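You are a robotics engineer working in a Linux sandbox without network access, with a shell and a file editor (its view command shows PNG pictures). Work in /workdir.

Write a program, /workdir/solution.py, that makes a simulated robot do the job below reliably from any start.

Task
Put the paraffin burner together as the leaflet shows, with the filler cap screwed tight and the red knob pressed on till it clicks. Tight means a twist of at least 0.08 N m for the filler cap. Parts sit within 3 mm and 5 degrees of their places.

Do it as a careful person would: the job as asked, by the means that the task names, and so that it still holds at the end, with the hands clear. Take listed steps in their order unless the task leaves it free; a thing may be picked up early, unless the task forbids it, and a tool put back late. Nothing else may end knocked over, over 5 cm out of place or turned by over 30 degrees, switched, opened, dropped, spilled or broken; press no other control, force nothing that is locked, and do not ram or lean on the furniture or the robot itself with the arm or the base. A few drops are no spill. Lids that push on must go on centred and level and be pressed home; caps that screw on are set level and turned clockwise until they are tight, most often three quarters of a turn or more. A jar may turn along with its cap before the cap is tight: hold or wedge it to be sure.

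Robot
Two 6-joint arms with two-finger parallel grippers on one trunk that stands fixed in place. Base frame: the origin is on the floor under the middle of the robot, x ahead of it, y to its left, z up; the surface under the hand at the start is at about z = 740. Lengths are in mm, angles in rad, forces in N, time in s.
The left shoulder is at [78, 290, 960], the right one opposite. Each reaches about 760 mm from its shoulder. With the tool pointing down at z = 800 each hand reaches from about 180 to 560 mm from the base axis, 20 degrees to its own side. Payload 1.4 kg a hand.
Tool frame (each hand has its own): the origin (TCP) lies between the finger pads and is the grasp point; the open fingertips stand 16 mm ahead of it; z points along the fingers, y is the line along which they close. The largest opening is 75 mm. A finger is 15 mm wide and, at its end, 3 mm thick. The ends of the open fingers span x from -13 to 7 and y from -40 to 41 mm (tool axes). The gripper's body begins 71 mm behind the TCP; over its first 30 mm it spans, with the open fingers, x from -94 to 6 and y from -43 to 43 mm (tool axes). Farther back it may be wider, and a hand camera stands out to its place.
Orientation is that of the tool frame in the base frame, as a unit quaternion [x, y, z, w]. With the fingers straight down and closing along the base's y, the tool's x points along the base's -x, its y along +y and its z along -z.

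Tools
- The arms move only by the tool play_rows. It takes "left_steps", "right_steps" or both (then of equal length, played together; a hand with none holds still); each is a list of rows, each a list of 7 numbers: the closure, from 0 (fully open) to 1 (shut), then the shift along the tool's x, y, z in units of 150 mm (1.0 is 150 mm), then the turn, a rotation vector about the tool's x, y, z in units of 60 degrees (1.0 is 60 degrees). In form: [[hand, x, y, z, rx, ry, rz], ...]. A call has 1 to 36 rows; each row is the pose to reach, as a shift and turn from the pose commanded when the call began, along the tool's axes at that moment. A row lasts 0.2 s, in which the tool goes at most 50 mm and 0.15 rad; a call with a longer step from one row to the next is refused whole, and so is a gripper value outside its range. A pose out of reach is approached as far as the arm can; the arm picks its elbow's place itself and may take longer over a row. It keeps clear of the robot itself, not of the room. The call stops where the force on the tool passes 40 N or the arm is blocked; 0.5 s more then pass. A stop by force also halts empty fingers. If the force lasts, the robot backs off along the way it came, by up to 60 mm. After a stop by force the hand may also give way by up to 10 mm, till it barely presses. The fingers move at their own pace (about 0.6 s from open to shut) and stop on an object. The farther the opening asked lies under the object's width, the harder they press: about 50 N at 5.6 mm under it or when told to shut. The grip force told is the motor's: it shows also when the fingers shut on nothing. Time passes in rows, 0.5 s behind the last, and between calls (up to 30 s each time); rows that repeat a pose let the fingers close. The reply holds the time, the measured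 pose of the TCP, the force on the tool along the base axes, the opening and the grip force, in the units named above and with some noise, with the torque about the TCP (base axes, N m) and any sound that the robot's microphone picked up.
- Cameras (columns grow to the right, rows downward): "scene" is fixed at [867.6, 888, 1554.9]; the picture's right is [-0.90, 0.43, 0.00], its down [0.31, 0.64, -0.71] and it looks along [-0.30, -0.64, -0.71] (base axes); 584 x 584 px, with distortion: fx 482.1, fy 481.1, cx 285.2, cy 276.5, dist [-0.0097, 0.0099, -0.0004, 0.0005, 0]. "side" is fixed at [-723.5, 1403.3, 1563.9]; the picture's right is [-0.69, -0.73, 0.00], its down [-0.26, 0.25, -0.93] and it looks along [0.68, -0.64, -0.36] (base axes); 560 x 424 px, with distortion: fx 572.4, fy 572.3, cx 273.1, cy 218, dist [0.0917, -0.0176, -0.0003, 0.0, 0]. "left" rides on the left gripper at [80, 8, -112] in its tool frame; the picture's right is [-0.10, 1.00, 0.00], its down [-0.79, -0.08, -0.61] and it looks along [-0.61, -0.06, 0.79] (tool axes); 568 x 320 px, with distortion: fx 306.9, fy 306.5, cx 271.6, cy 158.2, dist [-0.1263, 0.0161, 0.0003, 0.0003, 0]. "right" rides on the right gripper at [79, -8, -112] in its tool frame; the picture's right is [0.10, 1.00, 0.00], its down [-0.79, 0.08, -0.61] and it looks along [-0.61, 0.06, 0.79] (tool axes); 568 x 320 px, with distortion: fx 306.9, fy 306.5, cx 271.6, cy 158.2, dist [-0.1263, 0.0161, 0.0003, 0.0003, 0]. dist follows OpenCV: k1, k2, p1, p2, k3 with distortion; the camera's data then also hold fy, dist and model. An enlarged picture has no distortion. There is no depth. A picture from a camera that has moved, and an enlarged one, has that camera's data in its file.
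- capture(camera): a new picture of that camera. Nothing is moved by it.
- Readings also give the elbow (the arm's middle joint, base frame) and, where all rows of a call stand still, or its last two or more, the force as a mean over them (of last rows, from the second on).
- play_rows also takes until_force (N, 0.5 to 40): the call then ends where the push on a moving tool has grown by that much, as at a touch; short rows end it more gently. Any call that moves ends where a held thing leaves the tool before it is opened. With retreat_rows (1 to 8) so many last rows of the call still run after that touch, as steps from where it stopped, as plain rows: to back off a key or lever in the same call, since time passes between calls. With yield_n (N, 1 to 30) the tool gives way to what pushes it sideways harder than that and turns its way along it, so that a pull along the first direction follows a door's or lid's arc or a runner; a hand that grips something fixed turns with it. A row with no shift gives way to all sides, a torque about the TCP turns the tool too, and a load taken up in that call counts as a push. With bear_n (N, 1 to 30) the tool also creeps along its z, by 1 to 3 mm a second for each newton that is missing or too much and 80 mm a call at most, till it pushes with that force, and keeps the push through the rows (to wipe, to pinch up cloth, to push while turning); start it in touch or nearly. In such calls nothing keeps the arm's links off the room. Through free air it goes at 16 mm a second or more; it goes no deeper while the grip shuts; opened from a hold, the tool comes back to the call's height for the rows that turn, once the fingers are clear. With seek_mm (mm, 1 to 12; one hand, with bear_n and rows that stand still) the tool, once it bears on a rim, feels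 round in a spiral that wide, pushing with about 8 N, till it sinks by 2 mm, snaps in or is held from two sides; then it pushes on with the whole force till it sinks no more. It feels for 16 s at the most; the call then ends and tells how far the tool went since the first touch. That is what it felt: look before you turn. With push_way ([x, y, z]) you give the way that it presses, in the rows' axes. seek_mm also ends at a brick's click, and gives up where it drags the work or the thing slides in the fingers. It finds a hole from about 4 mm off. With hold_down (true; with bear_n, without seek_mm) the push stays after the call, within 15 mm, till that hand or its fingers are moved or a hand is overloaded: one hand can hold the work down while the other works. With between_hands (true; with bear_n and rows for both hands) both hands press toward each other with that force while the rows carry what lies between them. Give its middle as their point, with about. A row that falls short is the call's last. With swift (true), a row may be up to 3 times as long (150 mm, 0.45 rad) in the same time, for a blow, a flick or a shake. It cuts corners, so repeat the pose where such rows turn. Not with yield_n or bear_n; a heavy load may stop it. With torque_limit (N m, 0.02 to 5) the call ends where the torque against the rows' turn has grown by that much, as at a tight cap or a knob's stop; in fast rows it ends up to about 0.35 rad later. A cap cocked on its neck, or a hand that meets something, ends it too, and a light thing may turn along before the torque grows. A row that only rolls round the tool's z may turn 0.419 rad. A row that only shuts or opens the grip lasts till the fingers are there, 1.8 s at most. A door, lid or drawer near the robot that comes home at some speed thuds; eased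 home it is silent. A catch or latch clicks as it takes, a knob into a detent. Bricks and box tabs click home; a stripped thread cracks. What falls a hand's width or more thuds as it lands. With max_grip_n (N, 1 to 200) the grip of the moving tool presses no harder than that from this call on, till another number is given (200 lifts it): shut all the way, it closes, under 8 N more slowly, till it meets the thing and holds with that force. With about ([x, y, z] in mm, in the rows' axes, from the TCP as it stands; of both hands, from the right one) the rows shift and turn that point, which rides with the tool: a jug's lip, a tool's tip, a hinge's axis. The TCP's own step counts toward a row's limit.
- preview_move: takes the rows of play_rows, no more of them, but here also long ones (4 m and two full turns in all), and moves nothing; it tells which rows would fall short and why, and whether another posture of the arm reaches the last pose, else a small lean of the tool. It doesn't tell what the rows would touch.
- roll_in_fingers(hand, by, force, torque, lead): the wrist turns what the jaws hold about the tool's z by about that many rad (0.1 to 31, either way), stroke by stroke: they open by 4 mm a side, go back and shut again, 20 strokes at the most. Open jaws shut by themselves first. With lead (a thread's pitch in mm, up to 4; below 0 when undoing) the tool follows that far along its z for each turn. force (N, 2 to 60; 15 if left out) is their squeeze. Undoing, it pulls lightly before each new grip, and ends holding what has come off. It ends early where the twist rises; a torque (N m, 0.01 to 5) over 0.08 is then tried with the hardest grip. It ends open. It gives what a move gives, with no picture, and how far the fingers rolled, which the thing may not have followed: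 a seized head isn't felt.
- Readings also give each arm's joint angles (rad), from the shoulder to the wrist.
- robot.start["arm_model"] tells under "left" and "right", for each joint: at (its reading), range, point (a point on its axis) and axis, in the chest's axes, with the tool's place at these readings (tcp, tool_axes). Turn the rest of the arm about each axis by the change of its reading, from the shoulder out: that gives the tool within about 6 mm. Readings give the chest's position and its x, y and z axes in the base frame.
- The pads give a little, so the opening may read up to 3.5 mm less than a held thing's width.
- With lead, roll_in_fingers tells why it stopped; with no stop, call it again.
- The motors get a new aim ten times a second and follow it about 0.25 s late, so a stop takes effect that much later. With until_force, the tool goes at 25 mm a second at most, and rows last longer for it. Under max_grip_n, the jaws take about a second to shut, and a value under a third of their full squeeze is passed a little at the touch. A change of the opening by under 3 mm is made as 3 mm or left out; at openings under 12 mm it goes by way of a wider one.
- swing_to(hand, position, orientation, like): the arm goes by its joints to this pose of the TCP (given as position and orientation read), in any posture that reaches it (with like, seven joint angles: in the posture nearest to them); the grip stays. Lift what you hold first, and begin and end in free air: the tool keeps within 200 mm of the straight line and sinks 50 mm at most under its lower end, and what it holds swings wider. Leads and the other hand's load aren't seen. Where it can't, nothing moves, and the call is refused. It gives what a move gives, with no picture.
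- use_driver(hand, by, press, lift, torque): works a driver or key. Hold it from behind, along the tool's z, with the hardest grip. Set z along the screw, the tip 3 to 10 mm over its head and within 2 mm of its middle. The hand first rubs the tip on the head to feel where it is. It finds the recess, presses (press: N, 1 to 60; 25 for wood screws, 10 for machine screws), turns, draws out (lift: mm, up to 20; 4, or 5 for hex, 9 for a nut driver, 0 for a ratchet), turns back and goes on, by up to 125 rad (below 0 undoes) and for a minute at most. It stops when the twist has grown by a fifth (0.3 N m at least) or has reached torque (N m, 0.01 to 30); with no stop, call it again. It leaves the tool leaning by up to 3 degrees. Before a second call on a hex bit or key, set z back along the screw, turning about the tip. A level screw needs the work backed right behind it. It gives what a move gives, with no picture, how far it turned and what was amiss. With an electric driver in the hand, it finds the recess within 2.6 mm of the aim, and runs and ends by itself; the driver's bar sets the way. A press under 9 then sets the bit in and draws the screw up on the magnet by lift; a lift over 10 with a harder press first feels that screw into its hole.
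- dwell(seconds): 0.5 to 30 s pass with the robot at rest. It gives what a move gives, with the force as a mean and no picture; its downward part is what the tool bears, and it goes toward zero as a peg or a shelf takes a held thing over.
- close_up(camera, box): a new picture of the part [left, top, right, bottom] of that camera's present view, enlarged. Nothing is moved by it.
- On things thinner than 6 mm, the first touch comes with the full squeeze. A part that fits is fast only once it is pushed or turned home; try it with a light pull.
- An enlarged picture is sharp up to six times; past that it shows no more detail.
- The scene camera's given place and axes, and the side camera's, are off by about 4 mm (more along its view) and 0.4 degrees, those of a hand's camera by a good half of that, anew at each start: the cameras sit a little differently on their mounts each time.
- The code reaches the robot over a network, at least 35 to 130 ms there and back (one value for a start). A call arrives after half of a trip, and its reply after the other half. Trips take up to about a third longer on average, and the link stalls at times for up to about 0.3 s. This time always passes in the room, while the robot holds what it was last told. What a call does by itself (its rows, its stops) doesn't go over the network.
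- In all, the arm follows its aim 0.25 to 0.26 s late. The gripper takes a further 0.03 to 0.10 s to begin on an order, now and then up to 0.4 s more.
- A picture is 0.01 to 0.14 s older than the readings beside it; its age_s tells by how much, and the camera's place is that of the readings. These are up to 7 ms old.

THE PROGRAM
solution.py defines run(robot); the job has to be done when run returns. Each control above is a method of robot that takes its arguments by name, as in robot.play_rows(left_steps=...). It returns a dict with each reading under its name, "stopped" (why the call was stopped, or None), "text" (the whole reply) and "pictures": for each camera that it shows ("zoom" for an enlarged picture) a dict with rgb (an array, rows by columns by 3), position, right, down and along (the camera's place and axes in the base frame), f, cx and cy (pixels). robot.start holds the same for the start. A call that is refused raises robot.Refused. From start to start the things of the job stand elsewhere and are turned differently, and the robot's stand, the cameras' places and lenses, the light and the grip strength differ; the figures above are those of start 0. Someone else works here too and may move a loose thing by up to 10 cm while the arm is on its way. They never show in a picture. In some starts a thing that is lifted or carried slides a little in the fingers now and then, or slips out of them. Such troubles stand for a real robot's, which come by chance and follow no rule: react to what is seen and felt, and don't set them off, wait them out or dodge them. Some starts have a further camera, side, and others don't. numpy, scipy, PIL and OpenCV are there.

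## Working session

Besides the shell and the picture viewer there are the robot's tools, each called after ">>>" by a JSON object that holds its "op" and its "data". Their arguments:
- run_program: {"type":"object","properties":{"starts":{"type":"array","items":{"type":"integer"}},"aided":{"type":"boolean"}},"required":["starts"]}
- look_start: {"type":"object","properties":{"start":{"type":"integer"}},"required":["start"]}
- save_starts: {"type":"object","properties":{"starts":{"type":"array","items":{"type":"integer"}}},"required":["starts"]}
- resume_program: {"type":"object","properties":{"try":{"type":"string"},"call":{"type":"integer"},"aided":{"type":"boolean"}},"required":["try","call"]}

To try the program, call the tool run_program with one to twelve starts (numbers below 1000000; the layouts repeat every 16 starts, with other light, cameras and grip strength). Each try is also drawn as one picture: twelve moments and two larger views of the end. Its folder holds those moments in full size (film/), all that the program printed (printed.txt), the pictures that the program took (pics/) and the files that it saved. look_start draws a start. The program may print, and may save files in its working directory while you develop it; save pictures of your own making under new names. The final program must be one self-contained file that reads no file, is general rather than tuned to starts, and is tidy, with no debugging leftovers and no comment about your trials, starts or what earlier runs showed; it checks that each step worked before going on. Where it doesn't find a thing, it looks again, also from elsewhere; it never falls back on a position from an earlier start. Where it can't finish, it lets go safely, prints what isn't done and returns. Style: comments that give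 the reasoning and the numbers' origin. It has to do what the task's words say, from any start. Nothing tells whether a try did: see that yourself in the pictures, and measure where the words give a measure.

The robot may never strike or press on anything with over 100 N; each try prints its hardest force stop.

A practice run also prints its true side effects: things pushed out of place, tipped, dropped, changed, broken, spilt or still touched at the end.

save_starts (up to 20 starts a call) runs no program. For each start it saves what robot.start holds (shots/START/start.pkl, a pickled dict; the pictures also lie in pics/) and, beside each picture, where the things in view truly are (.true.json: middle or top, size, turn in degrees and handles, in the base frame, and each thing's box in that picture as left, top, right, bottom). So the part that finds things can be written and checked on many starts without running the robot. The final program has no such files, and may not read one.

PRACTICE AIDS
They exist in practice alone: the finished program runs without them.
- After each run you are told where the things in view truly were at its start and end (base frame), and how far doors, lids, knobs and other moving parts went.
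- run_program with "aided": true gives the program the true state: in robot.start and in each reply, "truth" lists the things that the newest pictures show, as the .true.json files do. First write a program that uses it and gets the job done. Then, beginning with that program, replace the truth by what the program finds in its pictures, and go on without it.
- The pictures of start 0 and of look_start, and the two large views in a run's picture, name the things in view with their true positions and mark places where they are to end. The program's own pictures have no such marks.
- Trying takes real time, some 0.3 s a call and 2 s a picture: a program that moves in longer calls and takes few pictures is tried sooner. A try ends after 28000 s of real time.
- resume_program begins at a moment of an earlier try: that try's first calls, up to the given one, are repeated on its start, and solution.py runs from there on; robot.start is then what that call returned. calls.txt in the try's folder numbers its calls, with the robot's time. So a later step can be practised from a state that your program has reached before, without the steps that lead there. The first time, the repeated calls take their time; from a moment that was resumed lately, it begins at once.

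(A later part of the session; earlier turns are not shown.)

```bash
cd /workdir && cat src/c_parts.py src/e_arm.py
```

```text
# ---------------------------------------------------------------- the burner
# All sizes were measured in enlarged pictures; z counts from each thing's foot.

def around(radius, degrees):
    return radius * np.array([np.cos(np.radians(degrees)), np.sin(np.radians(degrees))])


def tube(bore, radius, height):
    return turned([(0, bore, radius), (height, bore, radius)], [(0, radius), (height - 0.3, radius), (height, bore)])


def button(radius, height, chamfer):
    return turned([(0, 0, radius), (height - chamfer, 0, radius), (height, 0, radius - chamfer)],
                  [(0, radius), (height - chamfer, radius), (height, radius - chamfer)])


def slab(x0, x1, y, z0, z1, degrees=0):
    """The top and upright edges of a block that spans x0 to x1 and -y to y, turned about z."""
    corners = apply(pose(R=yawed(np.radians(degrees))), [(x0, -y, z1), (x1, -y, z1), (x1, y, z1), (x0, y, z1)])
    return Shape(lines=[np.r_[a, b] for a, b in zip(corners, np.roll(corners, 1, 0))]
                 + [np.r_[a, a[:2], z0] for a in corners])


SOCKETS = [around(74.0, a) for a in (60, 180, 300)]
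NECK, SPINDLE = around(62.0, 240), around(62.0, 0)
FINS = (0, 120, 240)
TANK_BODY = turned([(4, 0, 89.4), (44.8, 0, 89.4), (55, 0, 85.9)], [(44.8, 89.4), (55, 85.9)])
WICK_TUBE = turned([(55, 0, 15.1), (94, 0, 15.1), (95, 0, 11.3), (100.9, 0, 11.3), (103, 0, 9.6)],
                   [(55, 15.1), (93.8, 15.1), (100.9, 11.3), (103, 7.6)])
SOCKET = turned([(55, 6.8, 10.9), (77.4, 6.8, 10.9), (78.9, 8.1, 10.9)], [(55, 10.9), (78.9, 10.9), (77.4, 6.8)])
FILLER_NECK = turned([(55, 0, 12), (67.3, 0, 12), (69, 0, 10.3)], [(55, 12), (67.3, 12), (69.1, 8.8)]).at(*NECK)
KNOB_SPINDLE = turned([(55, 0, 8), (61, 0, 8), (61, 0, 3), (72.3, 0, 3)], [(55, 8), (61, 8), (71.8, 3)]).at(*SPINDLE)
TANK = sum((SOCKET.at(*s) for s in SOCKETS), TANK_BODY + WICK_TUBE + FILLER_NECK + KNOB_SPINDLE)

# For a first, rough search: what is round, with the soft edge at the foot.
TANK_ROUGH = TANK_BODY + WICK_TUBE + Shape(circles=(0, 0, 3, 89.4))

KNOB, CAP = button(12.9, 19.0, 2.0), button(15.8, 18.2, 1.5)
WICK = turned([(0, 15.4, 19), (44, 15.4, 19)], [(0, 19), (22, 19), (43.8, 19), (43.8, 15.4)])
COLLAR = turned([(0, 19.5, 29.8), (22, 19.5, 29.8), (22, 19.5, 26.4), (27, 19.5, 26.4), (28, 19.5, 25.4),
                 (28, 19.5, 22.1), (35, 19.5, 22.1), (36, 19.5, 21.1)],
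                [(0, 29.8), (22, 29.8), (22, 26.4), (27, 26.4), (28, 22.1), (35, 22.1), (36.2, 19.5)])
NARROW, WIDE, JACKET = tube(12.5, 14.7, 66.0), tube(23.4, 25.4, 80.4), tube(27.6, 29.8, 80.0)
SPREADER = turned([(0, 0, 9), (2, 0, 11.3), (10, 0, 11.3), (10, 0, 20), (12.1, 0, 20), (13, 0, 19), (13, 0, 7),
                   (26.5, 0, 7), (28, 0, 5.5)], [(10, 20), (12.1, 20), (13, 7), (26.5, 7)])
LEG = turned([(0, 0, 6.4), (125, 0, 6.4), (125, 0, 3.4), (135, 0, 3.4), (138, 0, 1.6)],
             [(0.5, 6.4), (125, 6.4), (125, 3.4), (137.5, 1.6)])
STAND_RINGS = sum((turned([(0, a, b), (5.1, a, b)], [(0, a), (0, b), (5.1, a), (5.1, b)]) for a, b in ((45.9, 63.8), (84, 93.7))),
                  Shape())
STAND = sum([turned([(0, 3.7, 11.4), (6.2, 3.7, 11.4)], [(6.2, 3.7), (6.2, 11.4)]).at(*s) for s in SOCKETS]
            + [slab(36.7, 93.1, 2.7, 5.1, 24.7, a) for a in FINS]
            + [Shape(solids=(*around(r, a), 15, 0, 0, 10, 2.7)) for a in FINS for r in (39, 52, 65, 78, 91)], STAND_RINGS)
SLOTS = [np.array([x, 0, 10.0]) for x in (-50, 0, 50)]      # where the legs stand in their holder
HOLDER = (slab(-78, 78, 28, 0, 32) + Shape(lines=slab(-78, 78, 28, 0, 0).lines[:4]) + block((-78, -28, 0), (78, 28, 32))
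          + Shape(rings=[(x, 0, -1, 28, 0, 32) for x in (-50, -25, 0, 25, 50)]))

# The leaflet leans back by 30 degrees on its prop.
PAGE = np.array([(-210, -96, 1), (210, -96, 1), (210, 57, 265), (-210, 57, 265)], float)
LEAFLET = sum((block((-210, -96 + 0.58 * z, 0), (210, 96, z + 15)) for z in range(0, 265, 15)),
              Shape(lines=np.c_[PAGE, np.roll(PAGE, 1, 0)]))
# In the base frame: the plate that the arms stand on, their feet and the pole between them.
TRUNK = block((-85, -432, 805), (165, 432, 860)) + Shape(solids=[(60, 300, 910, 0, 0, 50, 56), (60, -300, 910, 0, 0, 50, 56),
                                                                 (0, 0, 1200, 0, 0, 400, 25)])


# ---------------------------------------------------------------- the arms

# A finger's cross sections (z, far x, near x, thickness) in the tool's frame, as pictures of it show them.
FINGER = np.array([(16, -3, 5, 3), (0, -13, 6, 5), (-20, -27, 6, 13), (-45, -55, 6, 25), (-57, -70, 6, 27)])
OPEN = 75.0
# The edges of the open fingers that the hand's own camera sees, from their tips back.
JAWS = Shape(lines=[np.r_[a, b] * [1, side, 1, 1, side, 1] for side in (1, -1) for edge in (
    [(-10.8, 37.5, 8), (-25, 37.5, -12), (-32.6, 37.5, -25)], [(6.4, 38, 14.5), (6.4, 39.5, 14.5)],
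    [(7.4, 40.2, 13), (7.4, 41.3, 0), (7.4, 45.2, -15), (7.4, 51.2, -30), (7.4, 61, -54)]) for a, b in zip(edge, edge[1:])])
STRAIGHT = FOREARM_BEND + 0.16    # the elbow's angle at which, for all one knows, it may be read as straight
BENT = 0.95       # with the elbow straighter than this (rad) the hand's scatter and the calibration's errors grow
STIFFNESS = np.array([80.0, 80, 80, 10, 10, 10])      # N m per rad: the joints' give against the force readings


def hand_hulls(width):
    """Corners of the convex pieces of fingers, body, wrist and camera, in the tool's frame."""
    sections = np.vstack([FINGER, (-71, -94, 6, 29)])
    hulls = [[(x, side * (width / 2 + y), z) for z, x0, x1, t in sections[k:k + 2] for x in (x0, x1) for y in (0, t)]
             for side in (1, -1) for k in range(len(FINGER))]
    rest = block((-94, -66, -90), (6, 66, -68)) + block((-80, -36, -205), (-8, 36, -90)) + block((-8, -27, -140), (107, 27, -102))
    return np.vstack([hulls, rest.boxes()])


def hand_balls(width):
    """Balls (x, y, z, radius) in the tool's frame that cover fingers, body, wrist and camera."""
    balls = []
    for z in (15, 8, 0, -9, -18, -27, -36, -45, -57):
        x0, x1, t = (np.interp(-z, -FINGER[:, 0], FINGER[:, k]) for k in (1, 2, 3))
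        for side in (1, -1):
            balls += [(x, side * (width / 2 + 1), z, 1) for x in np.linspace(x0 + 1, x1 - 1, int((x1 - x0) / 12) + 2)]
            balls += [(x, side * (width / 2 + y * t - 1), z, 1) for x, y in ((x1 - 1, 1), ((x0 + x1) / 2, 0.7))]
    span = max(43, width / 2 + 27) - 8
    balls += [(x, y, -65, 8) for x in np.linspace(-86, -2, 7) for y in np.linspace(-span, span, 7)]
    balls += [(x, y, -88, 14) for x in (-80, -44, -8) for y in (-29, 0, 29)]
    balls += [(-HAND_OFFSET, 0, z, 36) for z in (-110, -140, -170)] + [(-80, 0, -110, 20)]
    balls += [(x, 0, -124, 14) for x in (0, 22, 44, 66)] + [(88, y, -121, 19) for y in (-8, 8)]
    return np.array(balls, float)


def zoom_box(lens, camera, points, border):
    """The box, in a camera's own pixels, that holds the points; six times is the most that shows more detail."""
    p = apply(inv(camera), points)
    depth = np.maximum(p[:, 2:], 30)
    xy = np.clip(p[:, :2] / depth, -1.3, 1.3)
    r2 = (xy ** 2).sum(1, keepdims=True)
    uv = xy * (1 + lens["dist"][0] * r2 + lens["dist"][1] * r2 ** 2) * lens["f"] + [lens["cx"], lens["cy"]]
    size = np.array(lens["rgb"].shape[1::-1], float)
    low = np.clip((uv - border * lens["f"] / depth).min(0), 0, size)
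    high = np.clip((uv + border * lens["f"] / depth).max(0), 0, size)
    half = size / 2 * np.clip(((high - low) / size).max(), 1 / 6, 1)
    centre = np.clip((low + high) / 2, half, size - half)
    return np.r_[centre - half, centre + half].tolist()


class Arm:
    """One arm, addressed in calibrated poses of the TCP. q stands for true joint angles, readings for the motors' own."""

    def __init__(self, robot, name, calibration):
        self.robot, self.name, self.calibration = robot, name, calibration
        self.chain = Chain(1 if name == "left" else -1)
        self.slots = slice(0, 16) if name == "left" else slice(16, 32)
        self.clicked = False
        self.read(robot.start)
        # The camera sits up to 7 mm from its given place; the open fingers in its picture show where.
        self.lens = robot.start["pictures"][name]
        view = View(self.lens)
        self.given_mount = view.T = inv(self.chain.tool(self.readings)) @ view.T
        self.seat = inv(locate([view], JAWS, np.eye(4), 12, spread(5, 0.01, 0.01)).T) @ view.T
        self.command = self.chain.tool(self.readings)     # rows count from the commanded pose, so it is kept track of
        self.in_step, self.stop = False, None
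        self.opening, self.trim = OPEN, np.zeros(6)       # trim: what the joints gave to the load when last settled
        self.load, self.hold = None, np.eye(4)            # the thing in the fingers and its pose in the tool's frame

    def read(self, reply):
        # The position is given more finely than the joint angles are.
        angles = np.delete(reply[self.name + "_joint angles"], 2)
        finer = self.chain.joints(pose(reply[self.name + "_position"], self.chain.tool(angles)[:3, :3]))
        self.readings = angles if finer is None or np.abs(finer - angles).max() > 0.005 else finer
        self.width = reply[self.name + "_width"]
        self.force = np.array(reply[self.name + "_contact_force"])
        self.reply, self.clicked = reply, self.clicked or "snap" in reply["text"] or "click" in reply["text"]

    def errors(self, change=0.0):
        return self.calibration.x[self.slots] + change

    def posture(self, readings, change=0.0):
        """The true joint angles: each has its offset, and together they shift the hand, by about 0.125 rad each at most."""
        errors, (T, points, axes) = self.errors(change), self.chain.frames(readings)
        shift = np.linalg.solve(np.c_[np.cross(axes, T[:3, 3] - points), axes].T, np.r_[errors[6:9], 0, 0, 0])
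        return readings + errors[:6] + shift / max(np.abs(shift).max() / (0.125 + errors[9]), 1)

    def footing(self, change=0.0):
        """The slight tilt of the whole arm about its base."""
        return pose(self.chain.base, rot(self.errors(change)[10:13])) @ pose(-self.chain.base)

    def mount(self, change=0.0):
        """The camera's pose in the tool's frame; the fingers don't show a turn about themselves."""
        return pose(R=rot(self.errors(change)[13:])) @ self.seat

    def camera(self, readings, change=0.0):
        return self.footing(change) @ self.chain.tool(self.posture(readings, change)) @ self.mount(change)

    @property
    def q(self):
        return self.posture(self.readings)

    @property
    def T(self):
        return self.footing() @ self.chain.tool(self.q)

    @property
    def lag(self):
        return self.chain.joints(self.command) - self.readings

    def joints(self, T):
        q = self.chain.joints(inv(self.footing()) @ T)
        if q is None or q[2] < STRAIGHT:
            raise Trouble("the %s hand can't reach %s" % (self.name, T[:3, 3].round()))
        return q

    def readings_at(self, q, rounds=4):
        readings = q
        for _ in range(rounds):
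            readings = readings + q - self.posture(readings)
        return readings

    def margin(self, T):
        """Least distance (rad) to a joint's stop, as it is and as it is read, or to the straight elbow; negative out of reach."""
        q = self.chain.joints(inv(self.footing()) @ T)
        if q is None:
            return -1.0
        both = np.array([q, self.readings_at(q, 1)])
        return min((both - LIMITS[:, 0]).min(), (LIMITS[:, 1] - both).min(), (q[2] - STRAIGHT) / 2)

    def bearing(self, point):
        return heading_of(point[:2] - self.chain.base[:2])

    def balls(self, qs, local):
        """For each posture, the balls that ride with the tool and those of forearm and wrist, in the base frame."""
        out, footing = [], self.footing()
        for q in qs:
            T, (_, elbow, wrist, hand, motor) = self.chain.skeleton(q)
            points = np.vstack([apply(T, local[:, :3]), motor, elbow, (elbow + wrist) / 2, (elbow + 3 * wrist) / 4, wrist, hand])
            out.append(np.c_[apply(footing, points), np.r_[local[:, 3], 40, 60, 60, 55, 50, 45]])
        return np.array(out)

    def body(self, width=None):
        """Balls round the hand and what it carries, in the tool's frame."""
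        balls = hand_balls(self.width if width is None else width)
        return np.vstack([balls, self.load.balls(self.hold)]) if self.load else balls

    def bulk(self, q):
        """A few large balls round this arm, for the other one to keep clear of."""
        local = [(0, 0, 0, 45), (-15, 30, -45, 45), (-15, -30, -45, 45), (-60, 25, -70, 50), (-60, -25, -70, 50),
                 (-44, 0, -140, 45), (25, 0, -122, 30), (85, 0, -121, 30)]
        if self.load:
            local.append((*apply(self.hold, self.load.middle), self.load.size))
        balls = self.balls([q], np.array(local, float))[0]
        return np.vstack([balls, np.linspace([*self.chain.base, 60], balls[-5], 4, endpoint=False)])

    def play(self, commands, **options):
        """Run through commanded poses; tells whether the last one was got to."""
        closure = float(np.clip(1 - self.opening / OPEN, 0, 1))
        for first in range(0, len(commands), 36):
            batch = commands[first:first + 36]
            rows = [[closure] + (twist_between(self.command, T) / np.repeat([150, np.pi / 3], 3)).tolist() for T in batch]
            self.read(self.robot.play_rows(**{self.name + "_steps": rows}, **options))
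            self.command = batch[-1]
            self.stop = self.reply["stopped"] or ("out of reach" if "out of reach" in self.reply["text"] else None)
            if self.stop:
                self.command, self.in_step = self.chain.tool(self.q), False
                return False
        return True

    def steps(self, qs, stride, lag=0.0):
        """Commands along straight lines through postures, cut into rows of at most stride mm and 0.12 rad."""
        rows, A = [], self.command
        for q in qs:
            B = self.chain.tool(self.readings_at(q) + lag)
            d, w = B[:3, 3] - A[:3, 3], rotvec(A[:3, :3].T @ B[:3, :3])
            n = int(max(np.linalg.norm(d) / stride, np.linalg.norm(w) / 0.12)) + 1
            rows += [pose(A[:3, 3] + d * k / n, A[:3, :3] @ rot(w * k / n)) for k in range(1, n + 1)]
            A = B
        return rows

    def go(self, *poses, stride=12.0, lag=0.0):
        """Go through poses in straight lines; load and friction leave the joints behind, which lag can make up for."""
        return self.play(self.steps([self.joints(T) for T in poses], stride, lag))

    def settle(self, T, within):
        """Bring the tool to T, till the foot of its load (or the TCP) reads within so many mm of its place.

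        Each joint sticks within 0.004 to 0.008 rad of its command. A dying sway about the foot frees them all, and they
        come to rest in the middle of that band. Each try still scatters by half a mm, so the trim is the mean of all.
        """
        foot, lags = self.hold[:3, 3] if self.load else np.zeros(3), [self.trim]
        F = pose(apply(T, foot), yawed(self.bearing(T[:3, 3])))
        sway = [F @ pose(R=rot(around(0.02 * (1 - k / 12), 90 * k) @ [[1, 0, 0], [0, 0.6, 1]])) @ inv(F) @ T for k in range(13)]
        while len(lags) < 6 and self.go(*sway, lag=self.trim):
            lags.append(self.lag)
            self.trim, miss = np.mean(lags, 0), apply(self.T, foot) - apply(T, foot)
            say('      settle', miss, 'lag', self.lag * 1000)
            if np.hypot(*miss[:2]) < within and abs(miss[2]) < 1.5 + within:
                return

    def approach(self, T):
        """Come to rest near T, and learn the trim there."""
        self.trim = self.lag * bool(self.load)
        self.settle(T, np.inf)
        self.trim = self.lag

    def yielding(self, force):
        """How far the joints' commands must lie beyond them to press down with this force (N)."""
        T, points, axes = self.chain.frames(self.q)
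        return -force * np.cross(axes, T[:3, 3] - points)[:, 2] / 1000 / STIFFNESS

    def sync(self):
        """Name the present pose outright, in free air: after a stop the robot's command isn't known."""
        for _ in range(0 if self.in_step else 4):
            T = self.chain.tool(self.readings)
            try:
                self.read(self.robot.swing_to(hand=self.name, position=T[:3, 3].tolist(), like=np.insert(self.readings, 2, 0).tolist(),
                                              orientation=Rotation.from_matrix(T[:3, :3]).as_quat().tolist()))
            except self.robot.Refused:      # right at the limit of how near it may come to itself
                self.go(pose(10 * (UP + unit(T[:3, 3] - self.chain.base))) @ self.T)
            else:
                self.command, self.in_step = T, True
                return

    def fingers(self, opening, **options):
        self.opening = opening
        self.play([self.command] * 3, **options)

    def picture(self, points=None, border=8.0):
        """A view in the calibrated frame, enlarged to these points and border mm around them."""
        if points is None:
            view = View(self.robot.capture(camera=self.name)["pictures"][self.name])
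        else:
            box = zoom_box(self.lens, self.camera(self.readings), points, border)
            view = View(self.robot.close_up(camera=self.name, box=box)["pictures"]["zoom"])
        readings = self.chain.joints(view.T @ inv(self.given_mount))
        self.readings = self.readings if readings is None else readings
        view.T, view.arm, view.readings = self.camera(self.readings), self, self.readings
        return view
```

```bash
cd /workdir && cat src/f_room.py src/g_eyes.py
```

```text
# ---------------------------------------------------------------- the room

PITCHES = np.radians([-25, -12, 0, 10, 20, 28, 36, 44, 52, 60, 68])
SWINGS = np.radians([0, 15, -15, 30, -30, 45, -45, 60, -60, 80, -80])


class Thing:
    """Something to keep clear of. colour is its tint against the table's."""

    def __init__(self, name, shape, colour=(0, 0, 0)):
        self.name, self.shape, self.colour = name, shape, np.array(colour)
        self.crisp = 0.7 if shape is STAND else 1.0       # the pot stand's creases are rounded, so fewer of them fit closely
        self.T = None         # its pose; None while it is in a hand, on the burner or missing
        self.missing, self.last = True, None      # last: the place to begin the search at

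    @property
    def round(self):
        return not len(self.shape.lines)

    def lose(self, place):
        self.T, self.missing, self.last = None, True, place

    def unlike(self, views, T):
        """How far the colour at T is from its own; it seldom passes 1.5 for the thing itself."""
        miss = (tint(views, self.shape, T, TABLE) - self.colour) / ([0.25, 0.06, 0.06] + 0.15 * np.abs(self.colour))
        return float(np.fmin(np.linalg.norm(miss), 5))

    @property
    def corners(self):
        low, high = self.shape.boxes().min((0, 1)), self.shape.boxes().max((0, 1))
        return block(low, high).boxes()[0]

    @property
    def middle(self):
        return self.corners.mean(0)

    @property
    def size(self):
        return np.linalg.norm(np.ptp(self.corners, axis=0)) / 2

    @property
    def height(self):
        return self.corners[-1, 2]

    def outline(self, T):
        """Points all over its edges."""
        return apply(T, self.shape.samples(np.array([1e3, 0, 1e3]), 15.0)[0])

    def balls(self, T):
        points = self.outline(T)
        return np.c_[points, np.full(len(points), 1.0)]


class Part(Thing):
    """A part of the burner.

    seat: where its foot belongs in the tank's frame; mouth: the height at which it first has to fit closely;
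    grip: the point where it is pinched, and the width there.
    """

    def __init__(self, name, shape, colour, seat, mouth, grip, width):
        super().__init__(name, shape, colour)
        self.seat, self.mouth, self.grip, self.width = np.array(seat, float), mouth, np.array(grip, float), width
        self.opening, self.ajar = min(width + 22, OPEN), min(width + 12, OPEN)      # to take it and to let it go
        self.slot = None      # a leg's place in the holder
        self.placed = self.done = False       # let go of on its seat; checked there
        self.snags = []

    def snag(self, stage, arm, hold, why):
        """Note that a way of taking or of mounting it has failed."""
        self.snags.append((stage, arm, pitch_of(inv(hold))))
        return Trouble(why)

    def wariness(self, stage, arm, hold):
        """A cost that makes other holds, and then the other arm, look better with each failure."""
        return sum(5 if abs(pitch - pitch_of(inv(hold))) < 0.07 else 2 for *way, pitch in self.snags if way == [stage, arm])

    def fills(self, width):
        """Whether the fingers' opening is its own: the pads give by up to 3.5 mm, and the collar is a quarter thinner on top."""
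        return max(0.7 * self.width - 3, 1.0) < width < self.width + 3

    def holds(self):
        """The ways to hold it: its poses in the tool's frame. The pot stand is taken by a fin, from either end."""
        return [inv(pinch(self.grip, heading, pitch, self.grip[2] > 25)) for pitch in PITCHES for heading in (0, np.pi)[:2 - self.round]]

    def far_holds(self):
        """For the very end of the reach: fingertips on its top edge, so that the camera under the hand clears the table."""
        point = self.grip if self.shape in (LEG, STAND) else (self.height - 4) * UP
        return [inv(pinch(point, 0, pitch, False)) for pitch in np.radians(np.arange(46, 80, 2))]


def pinch(point, heading, pitch, deep):
    """The tool's pose with point between the pads: near their tips, or where they are wider if deep."""
    R = tool_axes(heading, pitch)
    return pose(point - R @ ([-2.5, 0, 4.0] if deep else [0, 0, 10.5]), R)


def backed(T, distance):
    """T drawn back, halfway between up and along the fingers: straight up would be out of reach for far things."""
    return pose(distance * unit(UP - T[:3, 2])) @ T


class Room:
    """What stands where, and ways through it."""
    CLEARANCE = 22.0      # on the way: the tool's lag and cut corners take up to half of it
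    FRINGE = 110.0        # how far an arm may stick out of the ground that is known to be free of walls

    def __init__(self, arms, things):
        self.arms, self.things = arms, things
        self.floor = TABLE
        self.random = np.random.default_rng(0)
        self.ground = np.vstack([Thing("trunk", TRUNK).corners] + [arm.T[:3, 3] for arm in arms])[:, :2]
        self.ground = np.vstack([self.ground] + [arm.chain.base[:2] + [250, 0] for arm in arms])
        self.footprints, self.fence = [], ConvexHull(self.ground).equations

    def claim(self, points):
        """Where things stand there is no wall, nor between them and the robot."""
        self.footprints.append(points[:, :2])
        self.fence = ConvexHull(np.vstack([self.ground] + self.footprints)).equations

    @property
    def rim(self):
        """The sides of the ground that is known to be table: all that things have been seen to stand on."""
        return ConvexHull(np.vstack(self.footprints)).equations

    def beyond(self, points):
        return (points[:, :2] @ self.fence[:, :2].T + self.fence[:, 2]).max(1)

    def other(self, arm):
        return self.arms[arm is self.arms[0]]

    def distances(self, points, radii, skip=()):
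        """From balls to the unknown room, the table, the robot's trunk and each thing: one row for each of these."""
        rows = [self.FRINGE - self.beyond(points), points[:, 2] - self.floor, TRUNK.distance(points)]
        for thing in self.things:
            if thing.T is not None and thing not in skip:
                local = apply(inv(thing.T), points)
                rows.append(np.linalg.norm(local - thing.middle, axis=1) - thing.size)
                near = rows[-1] - radii < 40
                rows[-1][near] = thing.shape.distance(local[near])
        return np.array(rows) - radii

    def vacant(self, thing, T):
        """Whether a thing could be at T without standing on another's ground."""
        foot = thing.outline(T)[:, :2]
        foot = np.vstack([foot, (foot + foot.mean(0)) / 2])
        points = np.vstack([np.c_[foot, np.full(len(foot), TABLE + z)] for z in (2.5, 20, 90)])
        return self.distances(points, 0, [thing])[3:].min() > 1.5

    def gaps(self, arm, qs, body, skip=(), alone=False, other_q=None):
        """Clearance of an arm from each obstacle (rows; the other arm's is the last) in each posture (columns)."""
        balls = arm.balls(qs, body)
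        points, radii = balls[..., :3].reshape(-1, 3), balls[..., 3].ravel()
        # The robot refuses to bring a hand within 45 mm of the line from its own shoulder to its elbow.
        hand, upper = balls[..., :3] - arm.chain.base, balls[:, -5:-4, :3] - arm.chain.base
        own = np.linalg.norm(hand - upper * np.clip((hand * upper).sum(2, keepdims=True) / UPPER_ARM ** 2, 0, 1), axis=2) - 45
        own[:, -5:] = np.inf
        rows = np.vstack([self.distances(points, radii, skip), own.ravel() - radii])
        if not alone:
            bulk = self.other(arm).bulk(self.other(arm).q if other_q is None else other_q)
            rows = np.vstack([rows, (cdist(points, bulk[:, :3]) - bulk[:, 3]).min(1) - radii - 20])
        return rows.reshape(len(rows), len(qs), -1).min(2)

    def risk(self, arm, poses, body, skip=()):
        """A cost for poses that come near obstacles or the ends of the reach; infinite if they won't do."""
        margin = min(map(arm.margin, poses))
        if margin < 0.015:
            return np.inf
        qs = [arm.joints(T) for T in poses]
        gaps = self.gaps(arm, qs, body, skip, alone=True).min(1)
        if gaps.min() < 0.5:
            return np.inf
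        # The steep terms keep plans so far from these bounds that they still work with the hold as it turns out.
        return ((6 * np.exp(-gaps / 5) + 15 * np.exp(-gaps / 1.5)).sum() + 4 * np.exp(-gaps[0] / 30)
                + 4 * np.exp(-margin / 0.07) + 20 * np.exp(-margin / 0.025) + 8 * max(BENT - qs[0][2], 0))

    def in_sight(self, arm, eye, point, skip=()):
        """Whether nothing, the other arm included, stands between a camera and what is within 35 mm of a point."""
        line = point + unit(eye - point) * np.arange(min(35 / np.hypot(*unit(eye - point)[:2]), 70), np.linalg.norm(eye - point), 5)[:, None]
        other = self.other(arm)
        balls = other.balls([other.q], hand_balls(other.width))[0]
        return (self.distances(line, np.zeros(len(line)), skip)[2:].min() > 2
                and (cdist(line, balls[:, :3]) - balls[:, 3]).min() > 8)

    @staticmethod
    def between(a, b):
        """Postures from a to b, about 20 mm apart: no joint is more than 700 mm from the hand."""
        n = int(np.linalg.norm((b - a) * [600, 600, 500, 300, 220, 180]) / 20) + 1
        return a + (b - a) * np.linspace(0, 1, n + 1)[:, None]

    def route(self, arm, goal, body, clearance):
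        """Postures along a short free way to the goal, through random ones where needed; None if there is none."""
        ends = [arm.T, goal]
        poses = ends + [raised(T, up) for T in ends for up in (30, 60, 110)] + [backed(T, d) for T in ends for d in (40, 90)]
        leans = [(wrap(facing(T) - arm.bearing(T[:3, 3])), pitch_of(T)) for T in ends]
        for u in self.random.uniform(-0.1, 1.1, 250):
            p = (1 - u) * ends[0][:3, 3] + u * goal[:3, 3] + self.random.normal([0, 0, 70], [70, 70, 60])
            swing, pitch = (1 - u) * np.array(leans[0]) + u * np.array(leans[1]) + self.random.normal(0, 0.2, 2)
            poses.append(pose(p, tool_axes(arm.bearing(p) + swing, pitch)))
        qs = np.array([arm.q, arm.joints(goal)] + [arm.joints(T) for T in poses[2:] if arm.margin(T) > 0.06])
        gaps = self.gaps(arm, qs, body).T[:, :, None]
        keep = (gaps.min((1, 2)) > clearance) | (np.arange(len(qs)) < 2)
        qs, gaps = qs[keep], gaps[keep]
        weighted = qs * [450, 450, 400, 250, 180, 120]
        cost, checked = cdist(weighted, weighted) + 25, set()
        for _ in range(300):
            before = dijkstra(cost, indices=0, return_predecessors=True)[1]
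            if before[1] < 0:
                break
            path = [1]
            while path[0]:
                path.insert(0, before[path[0]])
            for i, j in zip(path, path[1:]):
                if (i, j) not in checked:
                    leg = self.between(qs[i], qs[j])
                    # Next to an end that is closer than the clearance, it is enough to be drawing away.
                    ramp = clearance / 7 * np.arange(len(leg)) - 1
                    need = np.minimum(np.minimum(gaps[i] + ramp, gaps[j] + ramp[::-1]), clearance)
                    if (self.gaps(arm, leg, body) < need).any():
                        cost[i, j] = cost[j, i] = np.inf
                        break
                    checked.add((i, j))
            else:
                return [q for i, j in zip(path, path[1:]) for q in [*self.between(qs[i], qs[j])[1:], qs[j]]]
        return None


# ---------------------------------------------------------------- looking

def level(T):
    return pose(T[:3, 3], yawed(heading_of(T[:, 0])))


def spins(step, span=np.pi):
    return [pose(R=yawed(a)) for a in np.arange(-int(span / step), int(span / step) + 1) * step]


def make_parts():
    """The parts in the leaflet's order."""
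    return [Part("knob", KNOB, (-0.55, 0.88, 0.05), (*SPINDLE, 61), 72.3, (0, 0, 11.5), 25.8),
            Part("filler cap", CAP, (-0.8, -0.05, 0.15), (*NECK, 57), 69, (0, 0, 11), 31.6),
            Part("wick", WICK, (-0.25, 0, 0), (0, 0, 55), 94, (0, 0, 30), 38),
            Part("collar", COLLAR, (-0.72, 0.11, -0.5), (0, 0, 55), 99, (0, 0, 13), 59.6),
            Part("narrow tube", NARROW, (-0.65, 0.06, 0), (0, 0, 95), 103, (0, 0, 48), 29.4),
            Part("wide tube", WIDE, (-0.35, 0, 0.02), (0, 0, 83), 91, (0, 0, 62), 50.8),
            Part("jacket", JACKET, (-1.1, -0.02, 0.09), (0, 0, 77), 163, (0, 0, 62), 59.6),
            Part("spreader", SPREADER, (-0.55, 0.03, 0.08), (0, 0, 151), 161, (0, 0, 23.5), 14),
            *[Part("leg", LEG, (-0.2, 0, 0), (*socket, 55), 79, (0, 0, 106), 12.8) for socket in SOCKETS],
            Part("pot stand", STAND, (-1.08, -0.03, 0.11), (0, 0, 180), 193, (48, 0, 15), 5.3)]


class Lookout:
    """Both arms with what they know of the table: travelling and looking."""
    # Where each hand looks for things, as heading (outward) and distance from its base; the later laps only if need be.
    LAPS = [{"left": [(-0.6, 400), (0.1, 400), (0.8, 400)], "right": [(-0.65, 400), (-0.1, 400)]},
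            {"left": [(1.5, 420), (1.5, 150), (0.7, 200), (-0.2, 200)], "right": [(-0.5, 240), (-0.1, 600), (-0.6, 640)]},
            {"left": [(-0.6, 650), (0.0, 650), (0.6, 620), (2.1, 330)], "right": [(0.1, 300), (-1.0, 450)]}]
    TANK_SUPPORT = 0.28       # 0.32 to 0.6 of its edges fit where it is, up to 0.22 elsewhere

    def __init__(self, robot):
        self.robot, self.calibration = robot, Calibration()
        self.arms = [Arm(robot, name, self.calibration) for name in ("left", "right")]
        self.tank, self.leaflet, self.parts = Thing("tank", TANK), Thing("leaflet", LEAFLET), make_parts()
        self.holder = Thing("leg holder", HOLDER, (-0.2, 0.1, -0.13))
        self.legs = [part for part in self.parts if part.shape is LEG]
        for leg, slot in zip(self.legs, SLOTS):
            leg.slot, leg.missing = slot, False       # they are found with their holder
        self.room = Room(self.arms, [self.tank, self.leaflet, self.holder] + self.parts)
        self.album = []       # wide views of the table, for a search

    def look(self, arm, points=None, border=8.0, sought=()):
        """A view from a hand, with both hands masked and all things but those sought known to hide what is behind them."""
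        view, other = arm.picture(points, border), self.room.other(arm)
        joints, ball = other.chain.skeleton(other.q)[1], 40 * unit(lattice(1.8, 1) + 1e-6)
        for corners in [*TRUNK.boxes()] + [np.vstack([a + ball, b + ball]) for a, b in zip(joints, joints[1:])]:
            view.mask(corners)
        for each in self.arms:
            for hull in hand_hulls(each.width)[:-2 if each is arm else None]:
                view.mask(apply(each.T, hull), 2.0 if each is arm else 3.0)
            if each.load and each.load not in sought:
                view.hiders[each.load] = each.T @ each.hold
        view.hiders.update({thing: thing.T for thing in self.room.things if thing.T is not None and thing not in sought})
        return view

    def park(self, arm, room_left=lambda q: 99):
        """Out of the way, high by its own shoulder: ahead of it, or as far to its side as leaves the other arm room."""
        headings = arm.chain.side * np.array([0.1, 0.5, 0.9, 1.3])
        places = [pose(arm.chain.base + yawed(h) @ [out, 0, up], tool_axes(h, pitch))
                  for h in headings for out, up, pitch in ((235, 65, 0.15), (215, 130, 0.4))]
        places = [T for T in places if self.room.gaps(arm, [arm.joints(T)], arm.body()).min() > self.room.CLEARANCE]
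        places.sort(key=lambda T: -min(room_left(arm.joints(T)), 70))
        return any(self.travel(arm, T, polite=False) for T in places[:3])

    def travel(self, arm, goal, opening=None, polite=True):
        """Go to a pose by a free way; the other arm makes room if need be. False if there is no way."""
        if arm.margin(goal) < 0.01:
            return False
        other, q = self.room.other(arm), arm.joints(goal)
        body = arm.body() if opening is None else np.vstack([arm.body(), arm.body(opening)])

        def room_left(other_q):
            return self.room.gaps(arm, [q], body, other_q=other_q)[-1, 0]
        # The last try goes at half the speed, and so can pass things at half the distance.
        for apart, pace in ((40, 1.0), (10, 1.0), (10, 0.5)) if polite else ((10, 1.0),):
            arm.sync()
            way = self.room.route(arm, goal, body, pace * self.room.CLEARANCE) if room_left(other.q) > apart else None
            if way:
                arm.opening = arm.opening if opening is None else opening
                if arm.play(arm.steps(way, 30 * pace)):
                    return True
                if arm.stop != "out of reach":
                    raise Trouble("the %s arm was stopped on its way: %s" % (arm.name, arm.stop))
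            if apart > 10 and not other.load:
                self.park(other, room_left)
        return False

    def face(self, arm, point, swing, pitch, distance, skip=()):
        """Bring a hand's camera to see a point, as nearly as can be at this swing, pitch and distance."""
        choices = np.stack(np.meshgrid(np.arange(-6, 7) * 0.2, np.arange(-2, 8) * 0.15, np.arange(150, 700, 35)), -1).reshape(-1, 3)
        cost = np.linalg.norm((choices - [swing, pitch, distance]) / [0.5, 0.3, 90], axis=1)
        body, lens, tries = arm.body(), arm.mount()[:3, 3], 0
        for s, p, d in choices[np.argsort(cost)]:
            R = tool_axes(arm.bearing(point) + s, p)
            # 24 degrees off the tool's axis is the middle of what the fingers leave free.
            T = pose(point - R @ (lens + d * np.array([-np.sin(0.42), 0, np.cos(0.42)])), R)
            if (arm.margin(T) > 0.08 and arm.joints(T)[2] > BENT and self.room.gaps(arm, [arm.joints(T)], body).min() > 30
                    and self.room.in_sight(arm, apply(T, lens), point, skip)):
                tries += 1
                if self.travel(arm, T, None if arm.load else OPEN, polite=False):
                    return True
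                if tries > 4:
                    break
        return False

    def face_table(self, arm, heading, distance):
        point = np.r_[arm.chain.base[:2] + distance * yawed(heading * arm.chain.side)[:2, 0], TABLE + 20]
        return self.face(arm, point, 0, 0.15, 450, self.room.things)

    def spot_tank(self, arm, centre, reach):
        """Seek the tank within reach mm of centre, with no trust in the calibration; a view of it and its fit there.

        Its creases are faint and the pot stand's rings look much like them, so its green outline is sought first.
        """
        heights = [pose(z * UP) for z in (-40, -20, 0, 20, 40)]
        found = sweep([self.look(arm, sought=self.room.things).green()], TANK_ROUGH, np.r_[centre[:2], TABLE], reach, 3.0, heights)
        for _, T in best_apart(found, 120, 2):
            view = self.look(arm, apply(T, Thing("", TANK).corners), 25, self.room.things)
            green, away = view.green(), T[:3, 3] - view.T[:3, 3]
            variants = [pose(s * away, rot(w)) for s in (-0.1, 0, 0.1) for w in lattice([0.09, 0.09, 0], 0.05)]
            T = locate([green], TANK_ROUGH, pose(T[:3, 3]), 24, spread(20, 4, 0.01), variants, 3.0, 4).T
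            tilts = [pose(55 * UP, rot(w)) @ pose(-55 * UP) for w in lattice([0.05, 0.05, 0], 0.05)]
            fit = locate([view], self.tank.shape, T, 6, spread(20, 4, 10), [a @ b for a in tilts for b in spins(0.07)], 3.0, 4)
            note("spot tank", [view], [(TANK, fit.T)], fit.support, fit.count)
            if fit.support > self.TANK_SUPPORT and fit.count > 150:
                return view, fit
        return None, None

    def sight_tank(self, arm):
        """Measure the tank from where a hand is, for the calibration; also where it has been moved to."""
        known, fit = self.tank.T is not None, None
        if known and self.calibration.count(arm):
            view = self.look(arm, self.tank.outline(self.tank.T), 30, [self.tank])
            fit = locate([view], self.tank.shape, self.tank.T, 27, spread(30, 5, 10), spins(0.05, 0.06), 3.0)
            note("cal", [view], [(TANK, fit.T)], fit.support, fit.count)
        if not (fit and fit.support > self.TANK_SUPPORT and fit.count > 150):
            view, fit = self.spot_tank(arm, *((self.tank.T[:3, 3], 220) if known else (arm.T[:3, 3], 650)))
        if fit:
            # The sockets look the same from three sides; only neck and spindle tell these apart.
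            fit = max((refine([view], self.tank.shape, fit.T @ V, fit.T @ V, spread(20, 4, 10)) for V in spins(2 * np.pi / 3)),
                      key=lambda each: (each.support - 0.3) * each.count)
        if not (fit and self.calibration.update(arm, inv(view.T) @ fit.T, fit.cov)):
            return False
        self.tank.T, self.tank.missing = self.calibration.tank(), False
        DBG.setdefault('sightings', []).append((arm.name, arm.readings, arm.seat, inv(view.T) @ fit.T, fit.cov))
        self.room.claim(self.tank.outline(self.tank.T))
        say("tank", self.tank.T[:3, 3], heading_of(self.tank.T[:, 0]), self.calibration.places, self.calibration.cost)
        return True

    def calibrate(self):
        """Each hand sees the tank from several sides; that gives its joints' offsets."""
        self.room.floor = TABLE + 150     # over the legs, the tallest parts, for as long as nothing is known
        if not any(self.sight_tank(arm) for arm in self.arms):
            places = [(arm, place) for lap in self.LAPS for arm in self.arms for place in lap[arm.name]]
            if not any(self.face_table(arm, *place) and self.sight_tank(arm) for arm, place in places):
                raise Trouble("the tank is nowhere to be seen")
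        for arm in self.arms:
            for view in ((0, 0.3, 290), (0.8, 0.2, 290), (0, 0.75, 380), (-0.8, 0.2, 290), (0, -0.1, 260)):
                if self.face(arm, apply(self.tank.T, [0, 0, 60]), *view, [self.tank]) and self.sight_tank(arm):
                    self.album.append(self.look(arm))
            self.park(arm)

    def measure(self, arm, thing, T, reach, turn=0.06, hidden=None):
        """A thing's pose within reach mm and turn rad of T; None if it isn't there, hidden if that place can't be seen."""
        inside = [leg for leg in self.legs if thing is self.holder and leg.slot is not None]
        whole = Thing(thing.name, sum((LEG.at(*leg.slot) for leg in inside), thing.shape))
        view = self.look(arm, whole.outline(T), reach + 4, [thing] + inside)
        if len(view.edges(whole.shape, T, 2.0)[0]) < 45:
            note("hidden " + thing.name, [view], [(whole.shape, T)])
            return hidden
        grain, eye = np.clip(reach / 15, 0.8, 1.5), apply(inv(T), view.T[:3, 3])
        variants = [pose(eye * nearer) @ V for nearer in (-0.025, 0, 0.025) for V in spins(grain / 50, 0 if thing.round else turn)]
        if 0 < len(inside) < 3:
            variants += [V @ pose(R=yawed(np.pi)) for V in variants]
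        cov = spread([reach, reach, 3.0], 1.0 if thing.shape is LEG else 0.3, 0.01 if thing.round else 20)
        fit = locate([view], whole.shape, T, [reach, reach, 0], cov, variants, grain, 5)
        unlike = thing.unlike([view], fit.T)
        note("see " + thing.name, [view], [(whole.shape, fit.T)], fit.support, fit.count, unlike, fit.T[:3, 3] - T[:3, 3], reach)
        if fit.support < 0.32 * thing.crisp or fit.count < 30:      # 0.4 to 0.8 of a thing's edges show; chance gives up to 0.25
            return None
        return fit.T if thing.shape is LEG else level(fit.T)

    def found(self, thing, T):
        thing.T, thing.missing = raised(T, self.calibration.table - T[2, 3]), False
        self.room.claim(thing.outline(T))
        for leg in self.legs:
            if thing is self.holder and leg.slot is not None:
                leg.T = thing.T @ pose(leg.slot)

    def brush_up(self):
        """Bring the album up to date with the calibration and with what is known to stand in front of what."""
        for view in self.album:
            view.T, view.cache = view.arm.camera(view.readings), {}
            view.hiders.update({thing: thing.T for thing in self.room.things if thing.T is not None})
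            if self.leaflet.T is not None:
                view.mask(apply(self.leaflet.T, PAGE), 3.0)

    def find_leaflet(self):
        """It faces the robot from behind the tank; it is only sought so as not to be knocked over."""
        centre = self.tank.T[:3, 3]
        variants = [pose(R=yawed(heading_of(centre) - np.pi / 2)) @ V for V in spins(0.08, 0.9)]
        found = [guess for guess in best_apart(sweep(self.album, LEAFLET, centre, 500, 8.0, variants), 100, 20)
                 if self.room.vacant(self.leaflet, guess[1])]
        fits = [(score, refine(self.album, LEAFLET, T, T, spread([15, 15, 1], 0.1, 4), (12, 8, 5, 3, 2), 6.0)) for score, T in found[:4]]
        score, fit = max(fits, key=lambda pair: pair[0] + pair[1].support, default=(0, Fit(None)))
        say("leaflet", [(round(s, 2), round(f.support, 2), f.T[:2, 3].round()) for s, f in fits])
        if score + fit.support > 0.5:
            self.leaflet.T, self.leaflet.missing = level(fit.T), False
            note("leaflet", sorted(self.album, key=lambda v: -len(v.edges(LEAFLET, fit.T, 6.0)[0]))[:2], [(LEAFLET, fit.T)])

    def find(self, thing, centre, reach):
        """Seek a standing thing in the album, by its edges and its colour; make sure of it from close by."""
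        shape, grain, variants = {STAND: (STAND_RINGS, 4.0, spins(1, 0)), HOLDER: (HOLDER, 5.0, spins(0.2, 1.5))}.get(
            thing.shape, (thing.shape, 3.0, spins(1, 0)))
        found = sweep(self.album, shape, np.r_[centre[:2], self.calibration.table], reach, grain, variants)
        found = [(score - 0.06 * thing.unlike(self.album, T), T) for score, T in best_apart(found, 8 * grain, 100)
                 if self.room.vacant(thing, T)]
        for score, T in best_apart(found, 30, 4):
            point = apply(T, thing.middle)
            arms = sorted(self.arms, key=lambda arm: np.linalg.norm(point - arm.chain.base) + 1000 * bool(arm.load))
            say("guess", thing.name, score, T[:2, 3])
            for arm in arms:
                if self.face(arm, point, 0, 0.3, 300 + thing.size):
                    T = self.measure(arm, thing, T, 30, 0.3 if thing is self.holder else np.pi / 3)
                    if T is not None and self.room.vacant(thing, T):
                        return self.found(thing, T)
                    break

    def search(self):
        """Find all that is missing: round where it last was, then all over the table."""
        order = sorted([self.holder] + self.parts, key=lambda thing: -thing.size)     # small ones may pass for bits of large ones
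        self.room.floor = self.calibration.table + 150
        for thing in order:
            if thing.missing and thing.last is not None:
                for arm in self.arms:
                    for swing in (-0.6, 0, 0.6) if np.linalg.norm(thing.last - arm.chain.base) < 850 else ():
                        if self.face(arm, thing.last, swing, 0.2, 420, self.room.things):
                            self.album.append(self.look(arm))
                    self.park(arm)
                self.brush_up()
                self.find(thing, thing.last, 170)
            thing.last = None
        for lap in self.LAPS:
            if any(thing.missing for thing in order):
                for arm in self.arms:
                    self.album += [self.look(arm) for place in lap[arm.name] if self.face_table(arm, *place)]
                    self.park(arm)
                if self.leaflet.missing:
                    self.brush_up()
                    self.find_leaflet()
                for thing in order:
                    if thing.missing:
                        self.brush_up()
                        self.find(thing, [350, 150], 750)
        self.room.floor, self.album = self.calibration.table, []
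```

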